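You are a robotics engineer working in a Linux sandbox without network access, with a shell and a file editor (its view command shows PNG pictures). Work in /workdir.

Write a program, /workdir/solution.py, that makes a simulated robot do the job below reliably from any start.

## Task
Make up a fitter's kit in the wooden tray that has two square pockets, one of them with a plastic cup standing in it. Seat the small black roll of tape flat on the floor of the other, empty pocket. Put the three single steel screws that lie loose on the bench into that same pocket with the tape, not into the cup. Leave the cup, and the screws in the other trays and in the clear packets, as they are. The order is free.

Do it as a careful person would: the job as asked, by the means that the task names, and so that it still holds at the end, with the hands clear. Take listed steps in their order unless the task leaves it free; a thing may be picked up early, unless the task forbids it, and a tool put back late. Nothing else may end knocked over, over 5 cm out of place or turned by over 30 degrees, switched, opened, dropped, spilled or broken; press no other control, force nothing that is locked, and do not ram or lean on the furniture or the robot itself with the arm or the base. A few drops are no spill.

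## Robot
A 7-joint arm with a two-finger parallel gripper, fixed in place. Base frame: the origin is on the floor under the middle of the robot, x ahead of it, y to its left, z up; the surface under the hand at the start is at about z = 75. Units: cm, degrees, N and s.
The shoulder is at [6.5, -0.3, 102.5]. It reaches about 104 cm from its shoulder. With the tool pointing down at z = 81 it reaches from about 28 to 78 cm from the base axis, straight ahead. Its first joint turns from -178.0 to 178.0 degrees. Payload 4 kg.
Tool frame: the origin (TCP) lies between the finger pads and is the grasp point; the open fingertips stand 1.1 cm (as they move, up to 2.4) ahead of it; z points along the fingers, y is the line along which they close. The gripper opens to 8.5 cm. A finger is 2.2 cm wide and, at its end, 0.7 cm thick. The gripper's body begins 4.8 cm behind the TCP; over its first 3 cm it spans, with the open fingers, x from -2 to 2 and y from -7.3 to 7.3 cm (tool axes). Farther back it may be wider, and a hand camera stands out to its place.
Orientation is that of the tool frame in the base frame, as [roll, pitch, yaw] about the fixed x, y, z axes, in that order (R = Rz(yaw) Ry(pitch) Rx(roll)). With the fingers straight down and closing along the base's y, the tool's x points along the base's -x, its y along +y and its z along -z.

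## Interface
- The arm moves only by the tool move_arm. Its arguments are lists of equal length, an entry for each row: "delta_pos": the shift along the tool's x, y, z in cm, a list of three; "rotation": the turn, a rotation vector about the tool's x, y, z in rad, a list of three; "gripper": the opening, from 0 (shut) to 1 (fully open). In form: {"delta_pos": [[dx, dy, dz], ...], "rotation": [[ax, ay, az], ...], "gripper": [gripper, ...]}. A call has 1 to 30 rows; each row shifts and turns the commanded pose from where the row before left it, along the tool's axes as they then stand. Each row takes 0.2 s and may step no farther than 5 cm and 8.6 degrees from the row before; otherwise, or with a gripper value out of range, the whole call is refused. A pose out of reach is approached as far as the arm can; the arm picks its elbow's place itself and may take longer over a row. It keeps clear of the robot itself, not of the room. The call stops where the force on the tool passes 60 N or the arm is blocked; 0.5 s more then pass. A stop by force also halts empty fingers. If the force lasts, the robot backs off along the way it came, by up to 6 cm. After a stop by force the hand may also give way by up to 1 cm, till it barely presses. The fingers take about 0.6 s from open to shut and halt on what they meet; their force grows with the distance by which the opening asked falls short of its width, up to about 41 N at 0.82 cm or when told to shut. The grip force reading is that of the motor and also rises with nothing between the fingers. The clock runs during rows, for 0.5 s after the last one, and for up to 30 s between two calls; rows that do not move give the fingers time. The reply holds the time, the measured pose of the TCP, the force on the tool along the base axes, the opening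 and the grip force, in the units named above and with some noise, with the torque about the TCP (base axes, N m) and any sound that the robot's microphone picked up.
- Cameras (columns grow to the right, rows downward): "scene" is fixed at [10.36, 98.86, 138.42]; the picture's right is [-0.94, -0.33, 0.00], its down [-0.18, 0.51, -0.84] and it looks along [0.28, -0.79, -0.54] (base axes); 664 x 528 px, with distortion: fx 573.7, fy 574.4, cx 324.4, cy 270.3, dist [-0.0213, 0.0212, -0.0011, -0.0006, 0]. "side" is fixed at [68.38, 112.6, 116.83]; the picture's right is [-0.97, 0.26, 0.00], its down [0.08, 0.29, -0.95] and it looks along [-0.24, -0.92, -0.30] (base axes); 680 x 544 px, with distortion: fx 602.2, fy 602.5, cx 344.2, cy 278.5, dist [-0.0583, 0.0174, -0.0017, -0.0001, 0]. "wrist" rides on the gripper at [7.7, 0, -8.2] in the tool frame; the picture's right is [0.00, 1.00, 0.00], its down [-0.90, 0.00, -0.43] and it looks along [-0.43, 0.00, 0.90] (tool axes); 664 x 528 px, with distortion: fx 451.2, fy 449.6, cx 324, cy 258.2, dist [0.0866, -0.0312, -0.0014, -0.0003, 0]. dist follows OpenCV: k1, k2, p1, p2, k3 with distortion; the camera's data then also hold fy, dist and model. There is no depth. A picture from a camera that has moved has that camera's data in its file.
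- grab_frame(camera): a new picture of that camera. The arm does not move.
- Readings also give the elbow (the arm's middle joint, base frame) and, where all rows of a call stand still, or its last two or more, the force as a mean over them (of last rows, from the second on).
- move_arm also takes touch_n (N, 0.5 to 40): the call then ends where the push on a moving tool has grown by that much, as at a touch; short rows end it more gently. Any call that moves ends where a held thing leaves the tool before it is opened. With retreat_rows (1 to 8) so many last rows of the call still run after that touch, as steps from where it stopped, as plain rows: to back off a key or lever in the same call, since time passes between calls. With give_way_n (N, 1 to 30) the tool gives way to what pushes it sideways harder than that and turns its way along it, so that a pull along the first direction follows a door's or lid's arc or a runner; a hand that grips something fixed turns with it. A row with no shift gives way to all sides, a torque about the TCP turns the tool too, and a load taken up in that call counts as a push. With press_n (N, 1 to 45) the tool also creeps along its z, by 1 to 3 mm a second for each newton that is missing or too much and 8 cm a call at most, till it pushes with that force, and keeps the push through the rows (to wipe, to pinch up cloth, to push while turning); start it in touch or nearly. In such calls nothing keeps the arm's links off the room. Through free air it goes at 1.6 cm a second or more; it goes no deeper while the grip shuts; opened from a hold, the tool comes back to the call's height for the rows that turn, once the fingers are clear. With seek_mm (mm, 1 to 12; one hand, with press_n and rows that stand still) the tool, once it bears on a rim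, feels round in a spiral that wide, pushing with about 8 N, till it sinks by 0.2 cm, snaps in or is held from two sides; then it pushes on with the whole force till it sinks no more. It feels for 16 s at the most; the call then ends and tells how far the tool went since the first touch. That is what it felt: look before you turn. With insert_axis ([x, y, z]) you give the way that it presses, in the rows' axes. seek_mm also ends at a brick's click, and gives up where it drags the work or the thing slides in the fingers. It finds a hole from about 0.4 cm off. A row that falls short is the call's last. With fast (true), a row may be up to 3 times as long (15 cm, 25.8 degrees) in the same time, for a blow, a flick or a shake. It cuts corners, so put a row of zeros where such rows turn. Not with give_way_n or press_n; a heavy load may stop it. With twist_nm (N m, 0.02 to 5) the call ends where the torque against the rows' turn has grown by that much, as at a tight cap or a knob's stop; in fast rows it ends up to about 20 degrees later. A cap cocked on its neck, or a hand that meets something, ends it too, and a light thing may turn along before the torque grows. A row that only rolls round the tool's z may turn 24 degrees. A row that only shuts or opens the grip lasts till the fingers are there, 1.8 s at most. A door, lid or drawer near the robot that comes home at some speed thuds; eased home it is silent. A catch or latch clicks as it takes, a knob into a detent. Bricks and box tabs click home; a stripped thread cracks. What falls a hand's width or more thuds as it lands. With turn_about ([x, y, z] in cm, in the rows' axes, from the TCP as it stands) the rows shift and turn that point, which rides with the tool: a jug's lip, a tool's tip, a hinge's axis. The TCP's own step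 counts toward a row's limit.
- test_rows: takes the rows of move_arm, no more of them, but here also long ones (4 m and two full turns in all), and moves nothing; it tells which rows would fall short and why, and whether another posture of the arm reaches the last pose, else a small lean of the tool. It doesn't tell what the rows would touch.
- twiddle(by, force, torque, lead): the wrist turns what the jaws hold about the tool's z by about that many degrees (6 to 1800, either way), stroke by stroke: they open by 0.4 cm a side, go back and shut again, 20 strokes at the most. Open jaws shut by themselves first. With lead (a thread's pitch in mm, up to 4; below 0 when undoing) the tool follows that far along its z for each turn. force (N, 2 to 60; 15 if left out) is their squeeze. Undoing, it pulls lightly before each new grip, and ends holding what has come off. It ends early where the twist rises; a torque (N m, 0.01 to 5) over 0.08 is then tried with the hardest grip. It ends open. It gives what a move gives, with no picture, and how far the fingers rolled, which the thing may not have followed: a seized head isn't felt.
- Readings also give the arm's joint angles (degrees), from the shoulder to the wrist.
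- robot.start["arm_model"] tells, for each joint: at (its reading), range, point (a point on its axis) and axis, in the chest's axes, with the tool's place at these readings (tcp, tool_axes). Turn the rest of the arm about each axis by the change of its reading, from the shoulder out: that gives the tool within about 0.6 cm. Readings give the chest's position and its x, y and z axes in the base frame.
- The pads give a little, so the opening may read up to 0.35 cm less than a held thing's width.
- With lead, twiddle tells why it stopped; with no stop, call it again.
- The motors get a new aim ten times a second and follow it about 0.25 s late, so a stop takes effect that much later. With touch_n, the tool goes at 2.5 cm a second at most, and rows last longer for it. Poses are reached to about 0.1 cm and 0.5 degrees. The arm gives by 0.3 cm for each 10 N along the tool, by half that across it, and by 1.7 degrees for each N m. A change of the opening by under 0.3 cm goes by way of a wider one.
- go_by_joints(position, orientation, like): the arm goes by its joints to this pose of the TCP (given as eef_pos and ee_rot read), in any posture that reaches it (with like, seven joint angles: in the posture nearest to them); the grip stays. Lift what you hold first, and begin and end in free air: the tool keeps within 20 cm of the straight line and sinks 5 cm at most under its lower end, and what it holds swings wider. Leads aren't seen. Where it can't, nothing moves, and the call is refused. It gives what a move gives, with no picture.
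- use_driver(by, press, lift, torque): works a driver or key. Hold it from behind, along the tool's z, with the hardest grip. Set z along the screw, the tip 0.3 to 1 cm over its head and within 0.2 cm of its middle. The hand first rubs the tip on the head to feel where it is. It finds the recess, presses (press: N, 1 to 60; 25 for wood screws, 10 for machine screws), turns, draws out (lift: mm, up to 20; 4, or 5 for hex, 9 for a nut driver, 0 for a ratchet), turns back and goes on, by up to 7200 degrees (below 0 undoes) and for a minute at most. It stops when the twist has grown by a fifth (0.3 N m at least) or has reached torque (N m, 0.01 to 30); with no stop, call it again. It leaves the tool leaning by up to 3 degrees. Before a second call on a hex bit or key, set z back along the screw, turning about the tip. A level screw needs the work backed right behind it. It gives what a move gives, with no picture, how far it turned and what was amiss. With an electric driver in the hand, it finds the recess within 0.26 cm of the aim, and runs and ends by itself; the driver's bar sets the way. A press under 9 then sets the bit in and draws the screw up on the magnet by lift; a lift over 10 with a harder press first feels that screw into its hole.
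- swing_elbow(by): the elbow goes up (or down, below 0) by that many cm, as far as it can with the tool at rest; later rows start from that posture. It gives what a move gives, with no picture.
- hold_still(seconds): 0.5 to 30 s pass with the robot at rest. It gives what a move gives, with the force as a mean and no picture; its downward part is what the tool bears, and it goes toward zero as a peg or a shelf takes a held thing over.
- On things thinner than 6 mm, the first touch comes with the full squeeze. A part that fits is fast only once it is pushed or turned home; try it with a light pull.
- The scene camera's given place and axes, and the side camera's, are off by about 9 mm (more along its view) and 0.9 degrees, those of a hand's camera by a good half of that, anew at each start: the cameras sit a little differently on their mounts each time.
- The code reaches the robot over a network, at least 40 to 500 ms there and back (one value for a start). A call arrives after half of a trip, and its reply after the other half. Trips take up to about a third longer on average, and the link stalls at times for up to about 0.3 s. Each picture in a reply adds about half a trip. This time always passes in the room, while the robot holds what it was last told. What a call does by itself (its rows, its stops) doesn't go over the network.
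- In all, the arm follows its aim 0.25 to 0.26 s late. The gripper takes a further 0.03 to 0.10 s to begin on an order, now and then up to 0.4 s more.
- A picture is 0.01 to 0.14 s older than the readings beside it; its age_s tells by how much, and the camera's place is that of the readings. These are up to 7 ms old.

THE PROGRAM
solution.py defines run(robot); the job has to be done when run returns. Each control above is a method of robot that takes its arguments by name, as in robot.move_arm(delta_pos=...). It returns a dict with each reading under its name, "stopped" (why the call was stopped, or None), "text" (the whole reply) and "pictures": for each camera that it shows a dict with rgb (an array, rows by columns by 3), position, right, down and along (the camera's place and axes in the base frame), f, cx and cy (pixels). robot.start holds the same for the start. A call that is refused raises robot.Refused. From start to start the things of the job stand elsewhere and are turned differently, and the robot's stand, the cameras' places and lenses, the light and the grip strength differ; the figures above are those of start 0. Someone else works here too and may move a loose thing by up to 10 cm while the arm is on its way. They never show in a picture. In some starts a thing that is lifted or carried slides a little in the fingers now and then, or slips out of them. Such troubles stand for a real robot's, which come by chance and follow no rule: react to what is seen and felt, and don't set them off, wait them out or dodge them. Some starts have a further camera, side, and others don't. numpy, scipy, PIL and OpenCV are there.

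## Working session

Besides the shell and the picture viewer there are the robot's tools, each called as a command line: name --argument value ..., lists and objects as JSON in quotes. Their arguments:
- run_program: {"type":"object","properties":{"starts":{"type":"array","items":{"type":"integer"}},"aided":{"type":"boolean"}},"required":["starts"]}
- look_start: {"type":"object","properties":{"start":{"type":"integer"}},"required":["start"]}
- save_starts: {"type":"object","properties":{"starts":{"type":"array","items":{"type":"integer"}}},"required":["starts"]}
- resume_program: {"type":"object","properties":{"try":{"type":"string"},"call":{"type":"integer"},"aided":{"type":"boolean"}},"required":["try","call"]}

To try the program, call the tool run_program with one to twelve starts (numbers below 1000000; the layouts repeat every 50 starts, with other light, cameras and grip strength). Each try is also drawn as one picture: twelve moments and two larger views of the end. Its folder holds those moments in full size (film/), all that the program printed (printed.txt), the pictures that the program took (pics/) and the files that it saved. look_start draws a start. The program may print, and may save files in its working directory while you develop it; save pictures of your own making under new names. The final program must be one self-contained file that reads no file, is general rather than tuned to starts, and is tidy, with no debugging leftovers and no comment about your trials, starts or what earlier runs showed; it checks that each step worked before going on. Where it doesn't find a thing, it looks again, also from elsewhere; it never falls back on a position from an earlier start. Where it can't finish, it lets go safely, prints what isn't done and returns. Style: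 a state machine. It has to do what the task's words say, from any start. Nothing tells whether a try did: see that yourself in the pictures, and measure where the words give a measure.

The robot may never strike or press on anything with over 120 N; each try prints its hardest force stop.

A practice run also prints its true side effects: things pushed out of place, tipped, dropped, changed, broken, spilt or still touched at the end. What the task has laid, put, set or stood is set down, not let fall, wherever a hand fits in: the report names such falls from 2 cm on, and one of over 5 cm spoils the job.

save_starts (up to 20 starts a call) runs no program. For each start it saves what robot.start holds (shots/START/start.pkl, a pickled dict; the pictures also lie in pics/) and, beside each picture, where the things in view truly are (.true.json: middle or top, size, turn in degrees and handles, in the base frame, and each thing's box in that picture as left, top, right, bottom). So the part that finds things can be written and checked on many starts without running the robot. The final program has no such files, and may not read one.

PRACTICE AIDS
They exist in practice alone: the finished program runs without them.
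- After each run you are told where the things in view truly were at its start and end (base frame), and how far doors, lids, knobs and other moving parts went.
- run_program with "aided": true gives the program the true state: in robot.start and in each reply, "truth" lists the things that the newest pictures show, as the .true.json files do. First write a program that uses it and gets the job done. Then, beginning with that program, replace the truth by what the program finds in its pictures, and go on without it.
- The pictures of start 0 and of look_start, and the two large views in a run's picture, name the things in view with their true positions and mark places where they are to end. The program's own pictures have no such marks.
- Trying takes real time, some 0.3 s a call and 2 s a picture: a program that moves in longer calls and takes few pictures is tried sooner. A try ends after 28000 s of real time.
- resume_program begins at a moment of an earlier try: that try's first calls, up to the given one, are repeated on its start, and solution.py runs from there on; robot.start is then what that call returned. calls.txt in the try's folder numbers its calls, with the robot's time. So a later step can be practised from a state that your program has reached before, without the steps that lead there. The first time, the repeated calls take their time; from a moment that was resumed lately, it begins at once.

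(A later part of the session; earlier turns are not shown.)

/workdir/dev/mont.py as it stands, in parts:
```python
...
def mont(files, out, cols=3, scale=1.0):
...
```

```bash
cd /workdir && cat dev/mont.py && python3 - <<'E'
import pickle
L=pickle.load(open('runs/011_start0/log.pkl','rb'))
for i,l in enumerate(L): print(i,l['note'],l['p'].round(1),l['opening'], {k:v for k,v in l['pic'].items() if k in('age_s',)})
print(L[0]['pic'].keys())
for t in L[0]['truth']: print(t)
E
```

```text
import sys, cv2, numpy as np
def mont(files, out, cols=3, scale=1.0):
    ims=[]
    for f in files:
        a=cv2.imread(f) if isinstance(f,str) else f
        a=cv2.resize(a,(int(664*scale),int(528*scale)),interpolation=cv2.INTER_AREA)
        if isinstance(f,str): cv2.putText(a,'/'.join(f.split('/')[-3::2]),(3,14),0,0.45,(0,255,255),1)
        ims.append(a)
    while len(ims)%cols: ims.append(ims[0]*0)
    cv2.imwrite(out,np.vstack([np.hstack(ims[i:i+cols]) for i in range(0,len(ims),cols)]))
if __name__=='__main__':
    mont(sys.argv[4:],sys.argv[1],int(sys.argv[2]),float(sys.argv[3]))
0 survey [ 37.   58.3 108. ] 8.48 {'age_s': 0.02}
1 survey [ 25.7  37.2 111.8] 8.48 {'age_s': 0.027}
2 survey [ 44.9  28.2 112.1] 8.48 {'age_s': 0.026}
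3 survey [ 70.9  11.3 110.4] 8.48 {'age_s': 0.041}
4 tray [72.7 11.  95.7] 8.48 {'age_s': 0.032}
5 tray [79.4 12.2 96. ] 8.48 {'age_s': 0.026}
6 tray [82.6 13.  92.1] 8.48 {'age_s': 0.05}
7 look black insulating tape [23.4 45.9 88. ] 8.48 {'age_s': 0.036}
8 hover black insulating tape [24.2 48.3 81.8] 6.84 {'age_s': 0.02}
9 held black insulating tape [24.3 48.3 80.8] 4.81 {'age_s': 0.042}
10 over black insulating tape [65.6 16.4 85.1] 4.18 {'age_s': 0.035}
11 drop black insulating tape [65.6 16.4 85.1] 4.18 {'age_s': 0.041}
12 look black insulating tape [62.5 16.9 87.9] 8.51 {'age_s': 0.032}
13 hover black insulating tape [65.1 17.6 82.3] 6.81 {'age_s': 0.027}
14 held black insulating tape [64.9 18.  81.3] 4.88 {'age_s': 0.025}
15 over black insulating tape [80.6 12.5 84.9] 4.88 {'age_s': 0.041}
16 check black insulating tape [79.5 12.1 88.8] 8.47 {'age_s': 0.039}
17 look screw [24.8 31.9 88.2] 8.47 {'age_s': 0.048}
18 hover screw [25.8 33.6 80.8] 2.92 {'age_s': 0.031}
19 held screw [25.8 33.5 79.9] 1.8 {'age_s': 0.02}
20 over screw [83.8 13.2 85.4] 1.8 {'age_s': 0.051}
21 check screw [79.4 12.4 88.9] 8.5 {'age_s': 0.028}
22 look screw [32.2 52.8 88.2] 8.5 {'age_s': 0.043}
23 hover screw [33.2 55.2 80.9] 2.91 {'age_s': 0.025}
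24 held screw [33.  54.9 79.8] 1.81 {'age_s': 0.035}
25 over screw [83.7 13.2 85. ] 1.77 {'age_s': 0.053}
26 check screw [79.7 12.3 88.9] 8.51 {'age_s': 0.046}
27 look screw [36.7 52.7 87.8] 8.51 {'age_s': 0.034}
28 hover screw [37.5 54.7 80.8] 2.93 {'age_s': 0.041}
29 held screw [37.6 54.6 79.9] 1.81 {'age_s': 0.024}
30 over screw [83.6 13.1 85.2] 1.77 {'age_s': 0.021}
31 check screw [79.6 12.5 89.1] 8.51 {'age_s': 0.031}
dict_keys(['position', 'right', 'down', 'along', 'f', 'cx', 'cy', 'fy', 'dist', 'model', 'age_s', 'rgb'])
{'name': 'black insulating tape', 'centre': [24.2, 48.2, 75.9], 'size': [4.9, 4.7, 1.8], 'yaw': 8.0, 'tilt': 0, 'foot_top_z': [75.0, 76.8]}
{'name': 'screw', 'centre': [37.6, 54.6, 75.2], 'size': [1.8, 0.6, 0.5], 'yaw': -146.0, 'tilt': 5, 'foot_top_z': [74.9, 75.5]}
{'name': 'screw', 'centre': [33.1, 55.1, 75.2], 'size': [1.8, 0.6, 0.5], 'yaw': -72.0, 'tilt': 5, 'foot_top_z': [74.9, 75.5]}
{'name': 'screw', 'centre': [25.8, 33.5, 75.2], 'size': [1.8, 0.6, 0.5], 'yaw': -175.0, 'tilt': 5, 'foot_top_z': [74.9, 75.5]}
{'name': 'clear wrapper', 'centre': [53.4, 67.5, 75.4], 'corners': [[58.0, 71.7, 75.2], [51.0, 73.3, 75.5], [48.5, 63.6, 75.2], [56.3, 61.8, 75.2]], 'top_z': 76.6, 'own_corners': [[56.3, 61.8, 75.2], [58.0, 71.7, 75.2], [51.0, 73.3, 75.5], [48.5, 63.6, 75.2]], 'lies_open': 0.98}
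{'name': 'green card scrap', 'centre': [51.0, 78.4, 75.3], 'corners': [[53.9, 76.8, 75.2], [50.4, 81.6, 75.4], [48.1, 80.0, 75.3], [51.6, 75.1, 75.3]], 'top_z': 75.5, 'own_corners': [[48.1, 80.0, 75.3], [51.6, 75.1, 75.3], [53.9, 76.8, 75.2], [50.4, 81.6, 75.4]], 'lies_open': 1.0}
{'name': 'packed screw', 'centre': [61.2, 52.4, 75.5], 'size': [1.8, 0.6, 0.5], 'yaw': -76.0, 'tilt': 6, 'foot_top_z': [75.1, 75.8]}
{'name': 'wrapped screw packet', 'centre': [61.6, 52.4, 75.7], 'corners': [[63.4, 50.8, 75.7], [62.5, 54.6, 75.6], [59.7, 53.9, 75.7], [60.7, 50.2, 75.7]], 'top_z': 76.1, 'own_corners': [[63.4, 50.8, 75.7], [62.5, 54.6, 75.6], [59.7, 53.9, 75.7], [60.7, 50.2, 75.7]], 'lies_open': 1.0}
{'name': 'packed screw', 'centre': [62.0, 52.3, 75.5], 'size': [1.8, 0.6, 0.5], 'yaw': 112.0, 'tilt': 6, 'foot_top_z': [75.1, 75.8]}
{'name': 'piano switch rocker', 'centre': [62.9, 47.3, 77.1], 'handles': [[62.7, 48.1, 77.3]], 'moves': 'turns', 'axis': [-0.97, -0.26, 0.0], 'pivot': [62.9, 47.3, 76.9], 'now': 0.0, 'shut_open': [0.0, 10.0]}
{'name': 'clear switch sleeve', 'centre': [62.4, 49.2, 76.1], 'corners': [[66.0, 44.1, 76.2], [62.8, 55.6, 75.9], [58.9, 54.6, 75.9], [61.9, 42.9, 76.2]], 'top_z': 77.4, 'own_corners': [[66.0, 44.1, 76.2], [62.8, 55.6, 75.9], [58.9, 54.6, 75.9], [61.9, 42.9, 76.2]], 'lies_open': 0.83}
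{'name': 'wrapped piano switch', 'centre': [62.9, 47.3, 76.1], 'size': [5.8, 2.7, 1.7], 'yaw': 105.0, 'tilt': 0, 'foot_top_z': [75.2, 77.0]}
{'name': 'packed screw', 'centre': [64.5, 60.7, 75.5], 'size': [1.8, 0.6, 0.5], 'yaw': -105.0, 'tilt': 7, 'foot_top_z': [75.1, 75.8]}
{'name': 'wrapped screw packet', 'centre': [64.9, 60.4, 75.7], 'corners': [[66.8, 61.7, 75.7], [64.3, 62.7, 75.6], [62.8, 59.2, 75.6], [65.5, 58.1, 75.7]], 'top_z': 76.1, 'own_corners': [[64.3, 62.7, 75.6], [62.8, 59.2, 75.6], [65.5, 58.1, 75.7], [66.8, 61.7, 75.7]], 'lies_open': 1.0}
{'name': 'packed screw', 'centre': [65.3, 60.5, 75.5], 'size': [1.8, 0.6, 0.5], 'yaw': 61.0, 'tilt': 7, 'foot_top_z': [75.1, 75.8]}
{'name': 'piano switch rocker', 'centre': [66.7, 65.4, 77.1], 'handles': [[66.4, 64.6, 77.3]], 'moves': 'turns', 'axis': [0.94, -0.34, 0.0], 'pivot': [66.7, 65.4, 76.9], 'now': 0.0, 'shut_open': [0.0, 10.0]}
```

```bash
cd /workdir && grep -v "^  shot" runs/011_start11/trace.txt | cut -c1-200 | sed -n 1,200p | grep -n -i "drag\|ddown" 
```

```text
47:DRAG 78.23873720862319
50:ddown t 122.0 tip [47.71 70.36 75.48] err [-0.06 -0.08  0.66] rot 0.2 F [0.3, 0.1, 0.5] open 0.29 0.1 j [ 63  77  25  23 -26  65   6] ["stopped in row 6: the force on the tool changed by as much as wa
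51:drag t 126.4 tip [42.61 61.79 75.56] err [-0.    0.02 -0.02] rot 0.1 F [0.6, 0.3, 0.2] open 0.3 0.0 j [ 69  59  21  66 -26  42  17] []
55:DRAG 77.08884484800639
58:ddown t 137.9 tip [47.3  69.42 75.39] err [-0.07  0.07  0.6 ] rot 0.2 F [-0.3, -0.3, 0.7] open 0.23 0.0 j [ 63  77  23  22 -24  68   5] ["stopped in row 7: the force on the tool changed by as much as 
59:drag t 142.2 tip [42.39 61.21 75.52] err [0.   0.02 0.03] rot 0.1 F [0.9, -0.2, 0.0] open 0.23 0.0 j [ 68  59  20  64 -24  45  15] []
63:DRAG 75.10026631111236
66:ddown t 152.6 tip [46.25 67.75 75.18] err [ 0.08 -0.01  0.48] rot 0.4 F [1.2, -1.1, 0.3] open 0.34 0.1 j [ 62  79  22  16 -23  76   4] ["stopped in row 7: the force on the tool changed by as much as w
67:drag t 156.7 tip [42.38 61.31 75.31] err [-0.    0.09  0.02] rot 0.4 F [0.7, 0.4, 0.5] open 0.18 0.0 j [ 67  62  20  56 -22  54  12] []
71:DRAG 73.179027050105
74:ddown t 167.5 tip [45.22 66.05 75.13] err [-0.06 -0.01  0.47] rot 0.2 F [-0.9, -0.8, 1.0] open 0.27 0.0 j [ 62  77  21  20 -21  77   4] ["stopped in row 8: the force on the tool changed by as much as 
75:drag t 170.6 tip [42.42 61.19 75.4 ] err [0.1  0.01 0.17] rot 0.1 F [0.8, -0.4, 4.0] open 0.27 8.0 j [ 66  64  20  50 -21  60  10] []
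```

```bash
cd /workdir && for s in 0 1 2 3 4 5 7 8 9 11; do echo == $s; grep -A8 "^DRAG" runs/011_start$s/trace.txt | grep "DRAG\|dragged\|dhover \[" | python3 -c "
import sys,re
for l in sys.stdin:
    if l.startswith('DRAG'): print(l.strip()[:10])
    else: print('   ',l.strip()[:13], re.findall(r\"'screw', (\[[^\]]*\], [-0-9.]+)\",l))
"; done; sed -n 47,53p runs/011_start11/trace.txt | cut -c1-220
```

```text
== 0
== 1
== 2
DRAG 75.00
    shot dhover [ ['[40.7, 66.5, 75.2], 170.0', '[42.7, 78.2, 75.2], 117.0', '[89.5, 18.3, 75.9], 98.0']
    shot dragged  ['[38.3, 61.6, 75.2], 158.0', '[42.7, 78.2, 75.2], 117.0', '[89.5, 18.3, 75.9], 98.0']
DRAG 86.38
    shot dhover [ ['[88.9, 18.1, 75.9], 102.0', '[42.7, 78.2, 75.2], 117.0', '[89.4, 18.3, 75.9], 98.0']
    shot dragged  ['[88.9, 18.1, 75.9], 102.0', '[39.4, 74.5, 75.2], 95.0', '[89.4, 18.3, 75.9], 98.0']
DRAG 81.64
    shot dhover [ ['[88.9, 18.1, 75.9], 102.0', '[39.4, 74.5, 75.2], 95.0', '[89.4, 18.3, 75.9], 98.0']
    shot dragged  ['[88.9, 18.1, 75.9], 102.0', '[36.6, 66.7, 75.2], 137.0', '[89.4, 18.3, 75.9], 98.0']
DRAG 73.38
    shot dhover [ ['[88.9, 18.1, 75.9], 102.0', '[36.6, 66.7, 75.2], 137.0', '[89.4, 18.3, 75.9], 98.0']
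    shot dragged  ['[88.9, 18.1, 75.9], 102.0', '[35.2, 63.5, 75.2], 163.0', '[89.4, 18.3, 75.9], 98.0']
== 3
DRAG 78.10
    shot dhover [ ['[89.2, 18.0, 75.9], 100.0', '[37.8, 73.6, 75.2], 58.0', '[48.7, 65.4, 75.2], -92.0']
    shot dragged  ['[89.2, 18.0, 75.9], 100.0', '[37.8, 73.6, 75.2], 58.0', '[43.8, 59.6, 75.2], -95.0']
DRAG 80.17
    shot dhover [ ['[89.1, 18.2, 75.9], 100.0', '[37.8, 73.6, 75.2], 58.0', '[89.0, 18.3, 76.3], -79.0']
    shot dragged  ['[89.1, 18.2, 75.9], 100.0', '[34.6, 65.7, 75.2], 67.0', '[89.0, 18.3, 76.3], -79.0']
DRAG 71.65
    shot dhover [ ['[89.1, 18.2, 75.9], 100.0', '[34.6, 65.7, 75.2], 67.0', '[89.0, 18.3, 76.3], -79.0']
    shot dragged  ['[89.1, 18.2, 75.9], 100.0', '[33.3, 62.6, 75.2], 67.0', '[89.0, 18.3, 76.3], -79.0']
== 4
== 5
DRAG 75.39
    shot dhover [ ['[49.9, 61.5, 75.2], 126.0', '[33.5, 70.2, 75.2], 48.0', '[89.6, 13.3, 75.9], 98.0']
    shot dragged  ['[49.9, 61.5, 75.2], 126.0', '[31.6, 64.3, 75.2], 68.0', '[89.6, 13.3, 75.9], 98.0']
DRAG 75.56
    shot dhover [ ['[49.9, 61.5, 75.2], 126.0', '[89.1, 13.3, 75.9], -78.0', '[89.6, 13.3, 75.9], 100.0']
    shot dragged  ['[46.9, 56.7, 75.2], 151.0', '[89.1, 13.3, 75.9], -78.0', '[89.6, 13.3, 75.9], 100.0']
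== 7
== 8
DRAG 74.90
    shot dhover [ ['[84.6, 18.4, 75.9], 102.0', '[32.4, 70.1, 75.2], -72.0', '[83.7, 18.4, 75.9], -78.0']
    shot dragged  ['[84.6, 18.4, 75.9], 102.0', '[30.5, 65.2, 75.2], -26.0', '[83.7, 18.4, 75.9], -78.0']
== 9
== 11
DRAG 78.23
    shot dhover [ ['[84.1, 8.3, 75.9], -86.0', '[45.9, 67.3, 75.2], -145.0', '[84.7, 8.3, 75.9], 99.0']
    shot dragged  ['[84.1, 8.3, 75.9], -86.0', '[45.5, 66.2, 75.2], -131.0', '[84.7, 8.3, 75.9], 99.0']
DRAG 77.08
    shot dhover [ ['[84.1, 8.3, 75.9], -86.0', '[45.5, 66.2, 75.2], -131.0', '[84.7, 8.3, 75.9], 99.0']
    shot dragged  ['[84.1, 8.3, 75.9], -86.0', '[44.3, 64.6, 75.2], -130.0', '[84.7, 8.3, 75.9], 99.0']
DRAG 75.10
    shot dhover [ ['[84.1, 8.3, 75.9], -86.0', '[44.3, 64.6, 75.2], -130.0', '[84.7, 8.3, 75.9], 99.0']
    shot dragged  ['[84.1, 8.3, 75.9], -86.0', '[43.4, 62.9, 75.2], -124.0', '[84.7, 8.3, 75.9], 99.0']
DRAG 73.17
    shot dhover [ ['[84.1, 8.3, 75.9], -86.0', '[43.4, 62.9, 75.2], -124.0', '[84.7, 8.3, 75.9], 99.0']
    shot dragged  ['[84.1, 8.3, 75.9], -86.0', '[42.0, 60.4, 75.2], -124.0', '[84.7, 8.3, 75.9], 99.0']
out t 77.8 tip [84.29  8.23 82.72] err [-0.05 -0.03 -0.11] rot 0.4 F [-0.1, -0.4, -0.8] open 2.37 0.0 j [ 11  70  32  26 -33  74  13] []
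check t 80.2 tip [80.13  7.42 88.  ] err [ 0.04  0.   -0.03] rot 0.3 F [0.2, 0.1, -0.3] open 8.46 0.1 j [ 18  49  28  72 -41  37  35] []
  shot check screw [('black', [80.2, 7.6, 76.6], 145.0, 0), ('screw', [45.0, 54.4, 75.2], -47.0, 5), ('screw', [45.9, 67.3, 75.2], -145.0, 5), ('screw', [84.6, 8.4, 75.9], 96.0, 60), ('divid', [85.8, 8.6, 77.9], 11.0, 0)
look t 85.3 tip [43.87 52.81 87.28] err [0.03 0.03 0.3 ] rot 0.2 F [0.2, 0.1, -0.4] open 8.46 0.0 j [ 69  42  26  82 -28  41  21] []
  shot look screw [('black', [80.2, 7.6, 76.6], 145.0, 0), ('screw', [45.0, 54.4, 75.2], -47.0, 5), ('screw', [45.9, 67.3, 75.2], -145.0, 5), ('screw', [84.6, 8.4, 75.9], 96.0, 60)]
hover t 87.9 tip [44.95 54.43 78.46] err [-0.04  0.02 -0.04] rot 0.3 F [0.7, 0.1, 0.7] open 2.91 0.2 j [ 64  63  29  48 -27  73   1] []
  shot hover screw [('black', [80.2, 7.6, 76.6], 145.0, 0), ('screw', [45.0, 54.4, 75.2], -47.0, 5), ('screw', [45.9, 67.3, 75.2], -145.0, 5), ('screw', [84.6, 8.4, 75.9], 96.0, 60)]
```

```bash
cd /workdir && mkdir -p tmp && cat > dev/show.py <<'E'
import sys,pickle,cv2,numpy as np
sys.path.insert(0,'dev')
from mont import mont
def show(run, idx, out, cols=3, scale=1.0):
    L=pickle.load(open(f'runs/{run}/log.pkl','rb'))
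    ims=[]
    for i in idx:
        a=L[i]['pic']['rgb'][:,:,::-1].copy(); cv2.putText(a,f"{run} {i} {L[i]['note'][:14]}",(3,16),0,0.55,(0,255,255),1); ims.append(a)
    mont(ims,out,cols,scale)
if __name__=='__main__':
    show(sys.argv[1],[int(x) for x in sys.argv[5:]],sys.argv[2],int(sys.argv[3]),float(sys.argv[4]))
E
python3 dev/show.py 011_start0 tmp/a.png 3 0.9 0 1 2 3 4 5 6 7 8
```

```text
(no output)
```

View /workdir/tmp/a.png

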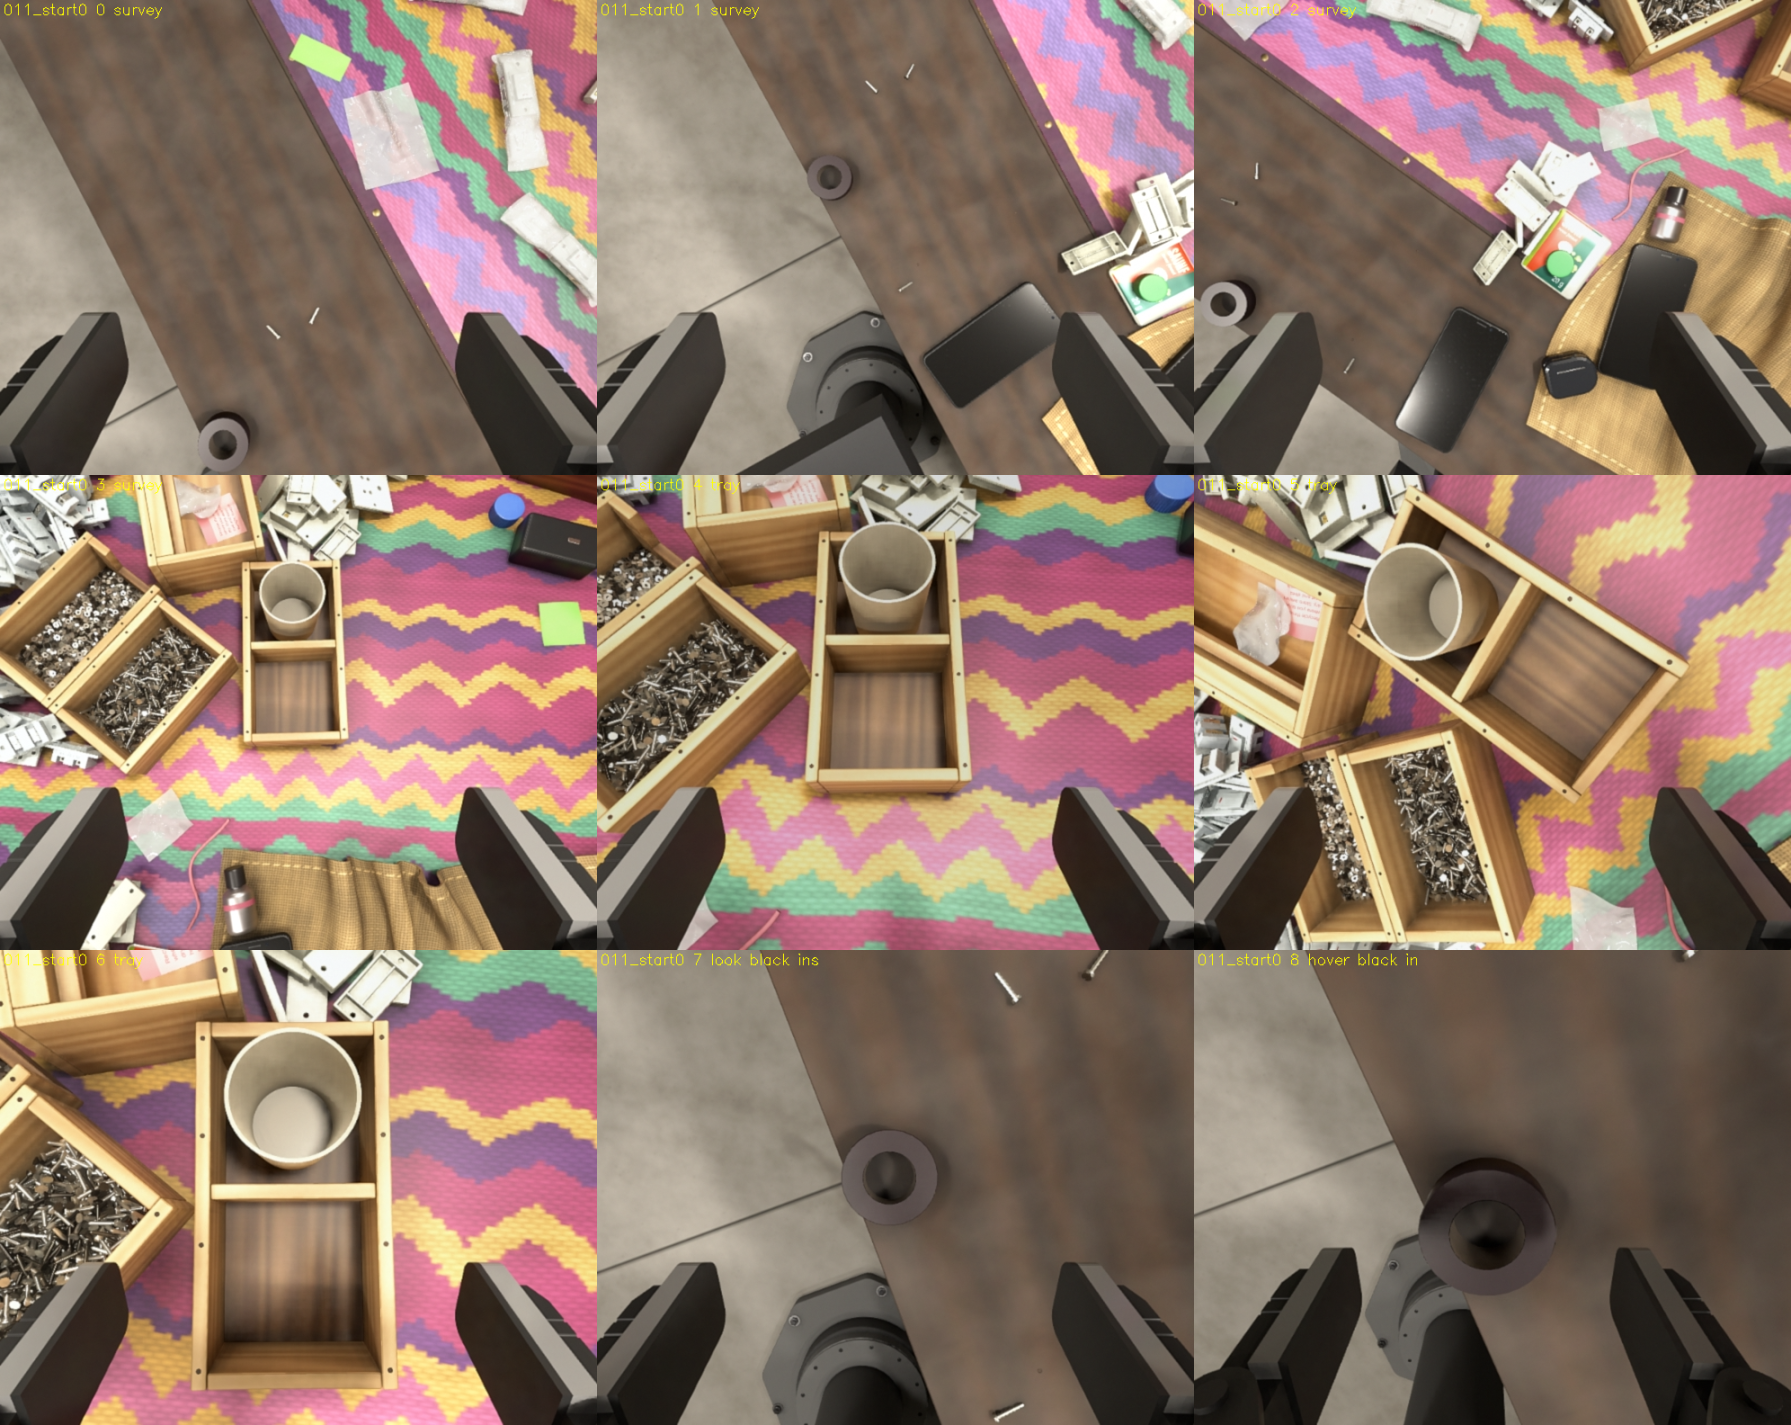

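```bash
cd /workdir && cat > dev/vis.py <<'E'
import numpy as np, cv2
from scipy.spatial.transform import Rotation as Rot
from scipy.optimize import least_squares

class View:
    """A wrist picture with its camera, corrected by the mount's error."""
    def __init__(self, picture, mount):
        self.rgb = picture['rgb']
        self.K = np.array([[picture['f'], 0, picture['cx']], [0, picture.get('fy', picture['f']), picture['cy']], [0, 0, 1.0]])
        self.dist = np.array(picture.get('dist', np.zeros(5)), float)
        self.given = np.array(picture['position'], float), np.array([picture[k] for k in ('right', 'down', 'along')], float).T
        self.mount = mount
    def camera(self, mount=None):
        mount = self.mount if mount is None else mount
        p, A = self.given
        return p + A @ mount[:3], A @ Rot.from_rotvec(mount[3:]).as_matrix()
    def normal(self, pixels):
        xy = cv2.undistortPoints(np.asarray(pixels, float).reshape(-1, 1, 2), self.K, self.dist).reshape(-1, 2)
        return np.c_[xy, np.ones(len(xy))]
    def on_plane(self, pixels, z):
        p, A = self.camera()
        rays = self.normal(pixels) @ A.T
        return p + rays * ((z - p[2]) / rays[:, 2:])
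    def project(self, points):
        p, A = self.camera()
        q = (np.asarray(points, float) - p) @ A
        depth = np.maximum(q[..., 2], 1e-3)
        x, y = q[..., 0] / depth, q[..., 1] / depth
        r2 = np.minimum(x * x + y * y, 1.5)
        k1, k2, p1, p2, k3 = self.dist
        gain = 1 + r2 * (k1 + r2 * (k2 + r2 * k3))
        u = x * gain + 2 * p1 * x * y + p2 * (r2 + 2 * x * x)
        v = y * gain + 2 * p2 * x * y + p1 * (r2 + 2 * y * y)
        return np.stack([self.K[0, 0] * u + self.K[0, 2], self.K[1, 1] * v + self.K[1, 2]], -1)

def features(view):
    sift = cv2.SIFT_create(2500, contrastThreshold=0.02)
    keys, desc = sift.detectAndCompute(cv2.cvtColor(view.rgb, cv2.COLOR_RGB2GRAY), None)
    return view.normal([k.pt for k in keys]), desc

def skew_miss(a, b, ra, rb, mount):
    (pa, Aa), (pb, Ab) = a.camera(mount), b.camera(mount)
    da, db, base = ra @ Aa.T, rb @ Ab.T, pb - pa
    na, nb = np.cross(base, db) @ Aa, np.cross(base, da) @ Ab
    return a.K[0, 0] * np.sum(da * np.cross(base, db), 1) / np.sqrt(np.sum(na[:, :2]**2 + nb[:, :2]**2, 1))

def height_of(a, b, ra, rb, mount):
    (pa, Aa), (pb, Ab) = a.camera(mount), b.camera(mount)
    da, db = ra @ Aa.T, rb @ Ab.T
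    n = np.cross(da, db)
    s = np.sum(np.cross(pb - pa, db) * n, 1) / np.sum(n * n, 1)
    return pa[2] + s * da[:, 2]

def calibrate(views, verbose=False):
    F = [features(v) for v in views]; pairs = []
    zero = np.zeros(6)
    for i in range(len(views)):
        for j in range(i):
            m = [x for x, y in cv2.BFMatcher().knnMatch(F[i][1], F[j][1], k=2) if x.distance < 0.75 * y.distance]
            if not m: continue
            ra, rb = F[i][0][[x.queryIdx for x in m]], F[j][0][[x.trainIdx for x in m]]
            z = height_of(views[i], views[j], ra, rb, zero)
            ok = (np.abs(skew_miss(views[i], views[j], ra, rb, zero)) < 25) & (z > 70) & (z < 88)
            if ok.sum() >= 12: pairs.append((views[i], views[j], ra[ok], rb[ok]))
            if verbose: print(i, j, len(m), ok.sum())
    spread = np.array([0.5] * 3 + [0.012] * 3)
    res = lambda m: np.concatenate([skew_miss(*p, m) for p in pairs] + [0.5 * m / spread])
    m = zero
    for scale in (5, 1.5, 0.5):
        fit = least_squares(res, m, loss='cauchy', f_scale=scale, x_scale=spread); m = fit.x
    r = res(m)[:-6]
    cov = np.linalg.inv(fit.jac.T @ fit.jac) * 0.3**2
    return m, (np.abs(r) < 1).sum(), np.median(np.abs(r)), np.sqrt(np.diag(cov))
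E
cat > dev/t_cal.py <<'E'
import sys,pickle,time; sys.path.insert(0,'dev')
from vis import *
np.set_printoptions(precision=2,suppress=True,linewidth=160)
M={}
for s in (0,1,2,3,4,5,7,8,9,11):
    L=pickle.load(open(f'runs/011_start{s}/log.pkl','rb'))
    V=[View(l['pic'],np.zeros(6)) for l in L]
    t=time.time(); m,n,med,sd=calibrate(V[:7],s==0); t=time.time()-t
    ids=[i for i,l in enumerate(L) if i<7 or l['note'].startswith('check')][:10]
    m2,n2,med2,_=calibrate([V[i] for i in ids])
    print(s,m[:3],np.degrees(m[3:]),n,round(med,2),'sd',sd[:3],np.degrees(sd[3:]),'|',m2[:3],np.degrees(m2[3:]),round(t,1))
    M[s]=m
pickle.dump(M,open('tmp/mounts.pkl','wb'))
E
python3 dev/t_cal.py
```

```text
1 0 144 59
2 0 258 97
2 1 316 217
3 0 79 0
3 1 80 1
3 2 109 58
4 0 111 0
4 1 73 0
4 2 156 74
4 3 367 272
5 0 87 0
5 1 62 0
5 2 104 31
5 3 144 91
5 4 215 153
6 0 60 0
6 1 66 0
6 2 87 11
6 3 171 102
6 4 231 170
6 5 184 110
0 [0.05 0.31 1.18] [ 0.06 -0.21  0.02] 1331 0.18 sd [0.01 0.01 0.02] [0.01 0.01 0.01] | [0.03 0.34 1.14] [ 0.09 -0.16  0.04] 1.1
1 [-0.3  -0.03 -0.09] [-0.55  0.08 -0.73] 1247 0.24 sd [0.01 0.01 0.02] [0.01 0.01 0.01] | [-0.26  0.   -0.21] [-0.54  0.04 -0.69] 1.2
2 [0.18 0.05 0.27] [-0.1   0.28 -0.14] 1547 0.18 sd [0.01 0.01 0.01] [0.01 0.01 0.  ] | [0.12 0.03 0.29] [-0.11  0.38 -0.16] 1.0
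3 [-0.02 -0.86  1.  ] [-0.34  0.63  0.14] 1345 0.16 sd [0.01 0.01 0.02] [0.01 0.01 0.01] | [-0.03 -0.89  0.92] [-0.39  0.68  0.16] 1.0
4 [-0.1  -0.11  0.15] [-0.16 -0.52 -0.29] 1063 0.26 sd [0.01 0.01 0.02] [0.01 0.01 0.01] | [-0.14 -0.12  0.2 ] [-0.16 -0.47 -0.3 ] 0.8
5 [ 0.23 -0.58  0.76] [ 0.31 -0.05 -0.17] 1136 0.24 sd [0.01 0.01 0.02] [0.01 0.01 0.01] | [ 0.23 -0.61  0.75] [ 0.27 -0.03 -0.17] 0.9
7 [ 0.35  0.07 -0.23] [ 0.63 -0.   -0.07] 1456 0.18 sd [0.01 0.01 0.02] [0.01 0.01 0.01] | [ 0.36  0.04 -0.35] [ 0.55  0.02 -0.06] 1.2
8 [0.29 0.46 0.56] [ 0.46 -0.45 -0.23] 1507 0.18 sd [0.01 0.01 0.02] [0.01 0.01 0.01] | [0.22 0.48 0.65] [ 0.52 -0.39 -0.25] 1.1
9 [ 0.77 -0.01  0.52] [-0.1  -0.31  0.35] 1621 0.18 sd [0.01 0.01 0.02] [0.01 0.01 0.  ] | [ 0.77 -0.01  0.37] [-0.15 -0.27  0.38] 1.1
11 [ 0.06 -0.36  0.58] [0.12 0.32 0.24] 837 0.17 sd [0.01 0.01 0.02] [0.01 0.01 0.01] | [ 0.05 -0.36  0.52] [0.12 0.36 0.24] 1.0
```

```bash
cd /workdir && cat >> dev/vis.py <<'E'

def plan(view, centre, half, scale, z):
    """The picture laid on the level plane z: rows run along x, columns along y."""
    n = int(round(2 * half * scale)) + 1
    g = (np.arange(n) - (n - 1) / 2) / scale
    X, Y = np.meshgrid(centre[0] + g, centre[1] + g, indexing='ij')
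    uv = view.project(np.stack([X, Y, np.full_like(X, z)], -1)).astype(np.float32)
    return cv2.remap(view.rgb, uv[..., 0], uv[..., 1], cv2.INTER_LINEAR)
E
cat > dev/t_cal2.py <<'E'
import sys,pickle,time; sys.path.insert(0,'dev')
from vis import *
M=pickle.load(open('tmp/mounts.pkl','rb'))
rows=[]
for s in (0,1,2,3,4,5,7,8,9,11):
    L=pickle.load(open(f'runs/011_start{s}/log.pkl','rb'))
    ims=[]
    for l in L:
        if l['note'] in('look screw','hover screw','look black insulating tape','hover black insulating tape'):
            name=l['note'].split(' ',1)[1]
            c=[t for t in l['truth'] if t['name']==name]
            if not c: continue
            t=min(c,key=lambda t:np.linalg.norm(np.array(t['centre'])-l['p']))
            v=View(l['pic'],M[s])
            half=1.5 if name=='screw' else 3
            im=plan(v,t['centre'],half,75/half,75.25 if name=='screw' else t['foot_top_z'][1])[:,:,::-1].copy()
            if name=='screw':
                d=np.array([np.sin(np.radians(t['yaw'])),np.cos(np.radians(t['yaw']))])*45
                for q in (75+d,75-d): cv2.circle(im,tuple(int(round(x)) for x in q),2,(0,0,255),-1)
            else:
                cv2.circle(im,(75,75),60,(0,0,255),1)
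            ims.append(im)
    ims=ims[:12]
    while len(ims)<12: ims.append(ims[0]*0)
    rows.append(np.hstack(ims))
cv2.imwrite('tmp/a.png',np.vstack(rows))
E
python3 dev/t_cal2.py
```

```text
(no output)
```

View /workdir/tmp/a.png

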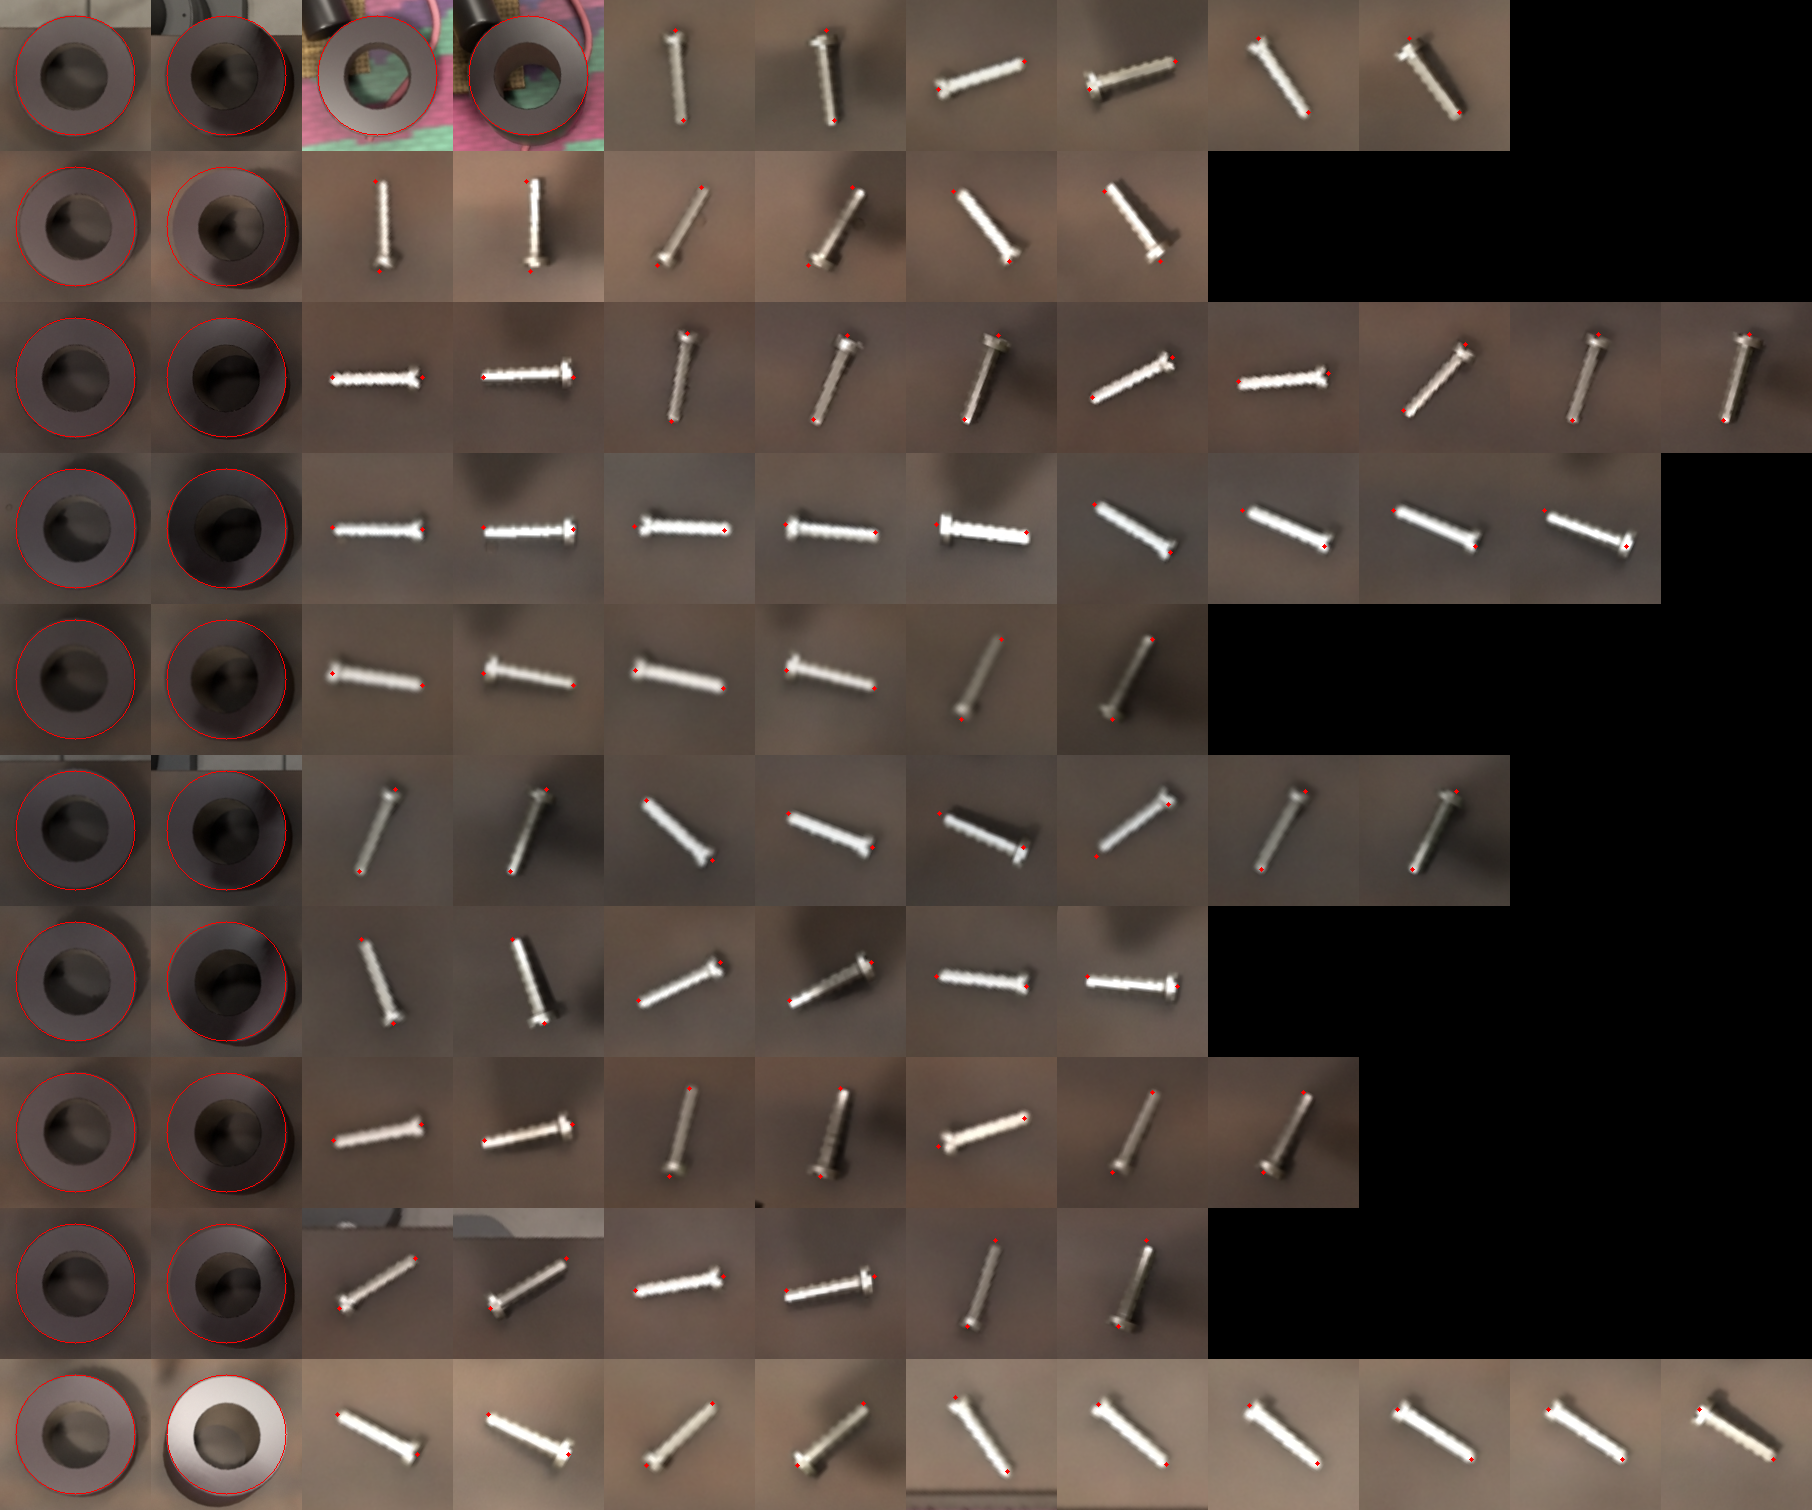

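```bash
cd /workdir && cat > dev/t_tray0.py <<'E'
import sys,pickle,time; sys.path.insert(0,'dev')
from vis import *
M=pickle.load(open('tmp/mounts.pkl','rb'))
rows=[]
for s in (0,4,5,11):
    L=pickle.load(open(f'runs/011_start{s}/log.pkl','rb'))
    ims=[]
    ids=[3,4,6]+[i for i,l in enumerate(L) if l['note'].startswith('over black')][-1:]+[i for i,l in enumerate(L) if l['note'].startswith('check')][-1:]
    t=[t for t in L[4]['truth'] if t['name']=='divided wooden tray'][0]
    if s==0: print([t for t in L[4]['truth'] if 'divided' in t['name'] or 'cup' in t['name']])
    for i in ids:
        v=View(L[i]['pic'],M[s])
        im=plan(v,t['centre'],12,15,80.7)[:,:,::-1].copy()
        ims.append(im)
    rows.append(np.hstack(ims))
cv2.imwrite('tmp/a.png',np.vstack(rows))
E
python3 dev/t_tray0.py
```

```text
[{'name': 'divided wooden tray near part', 'top': [81.5, 12.7, 75.7], 'size': [8.3, 8.3], 'yaw': 11.0}, {'name': 'divided wooden tray', 'centre': [85.8, 13.6, 77.9], 'size': [19.0, 10.3, 5.5], 'yaw': 11.0, 'tilt': 0, 'foot_top_z': [75.2, 80.7]}, {'name': 'plastic cup', 'centre': [90.5, 14.5, 79.5], 'size': [6.4, 6.2, 7.5], 'yaw': -90.0, 'tilt': 0, 'foot_top_z': [75.7, 83.2]}]
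```

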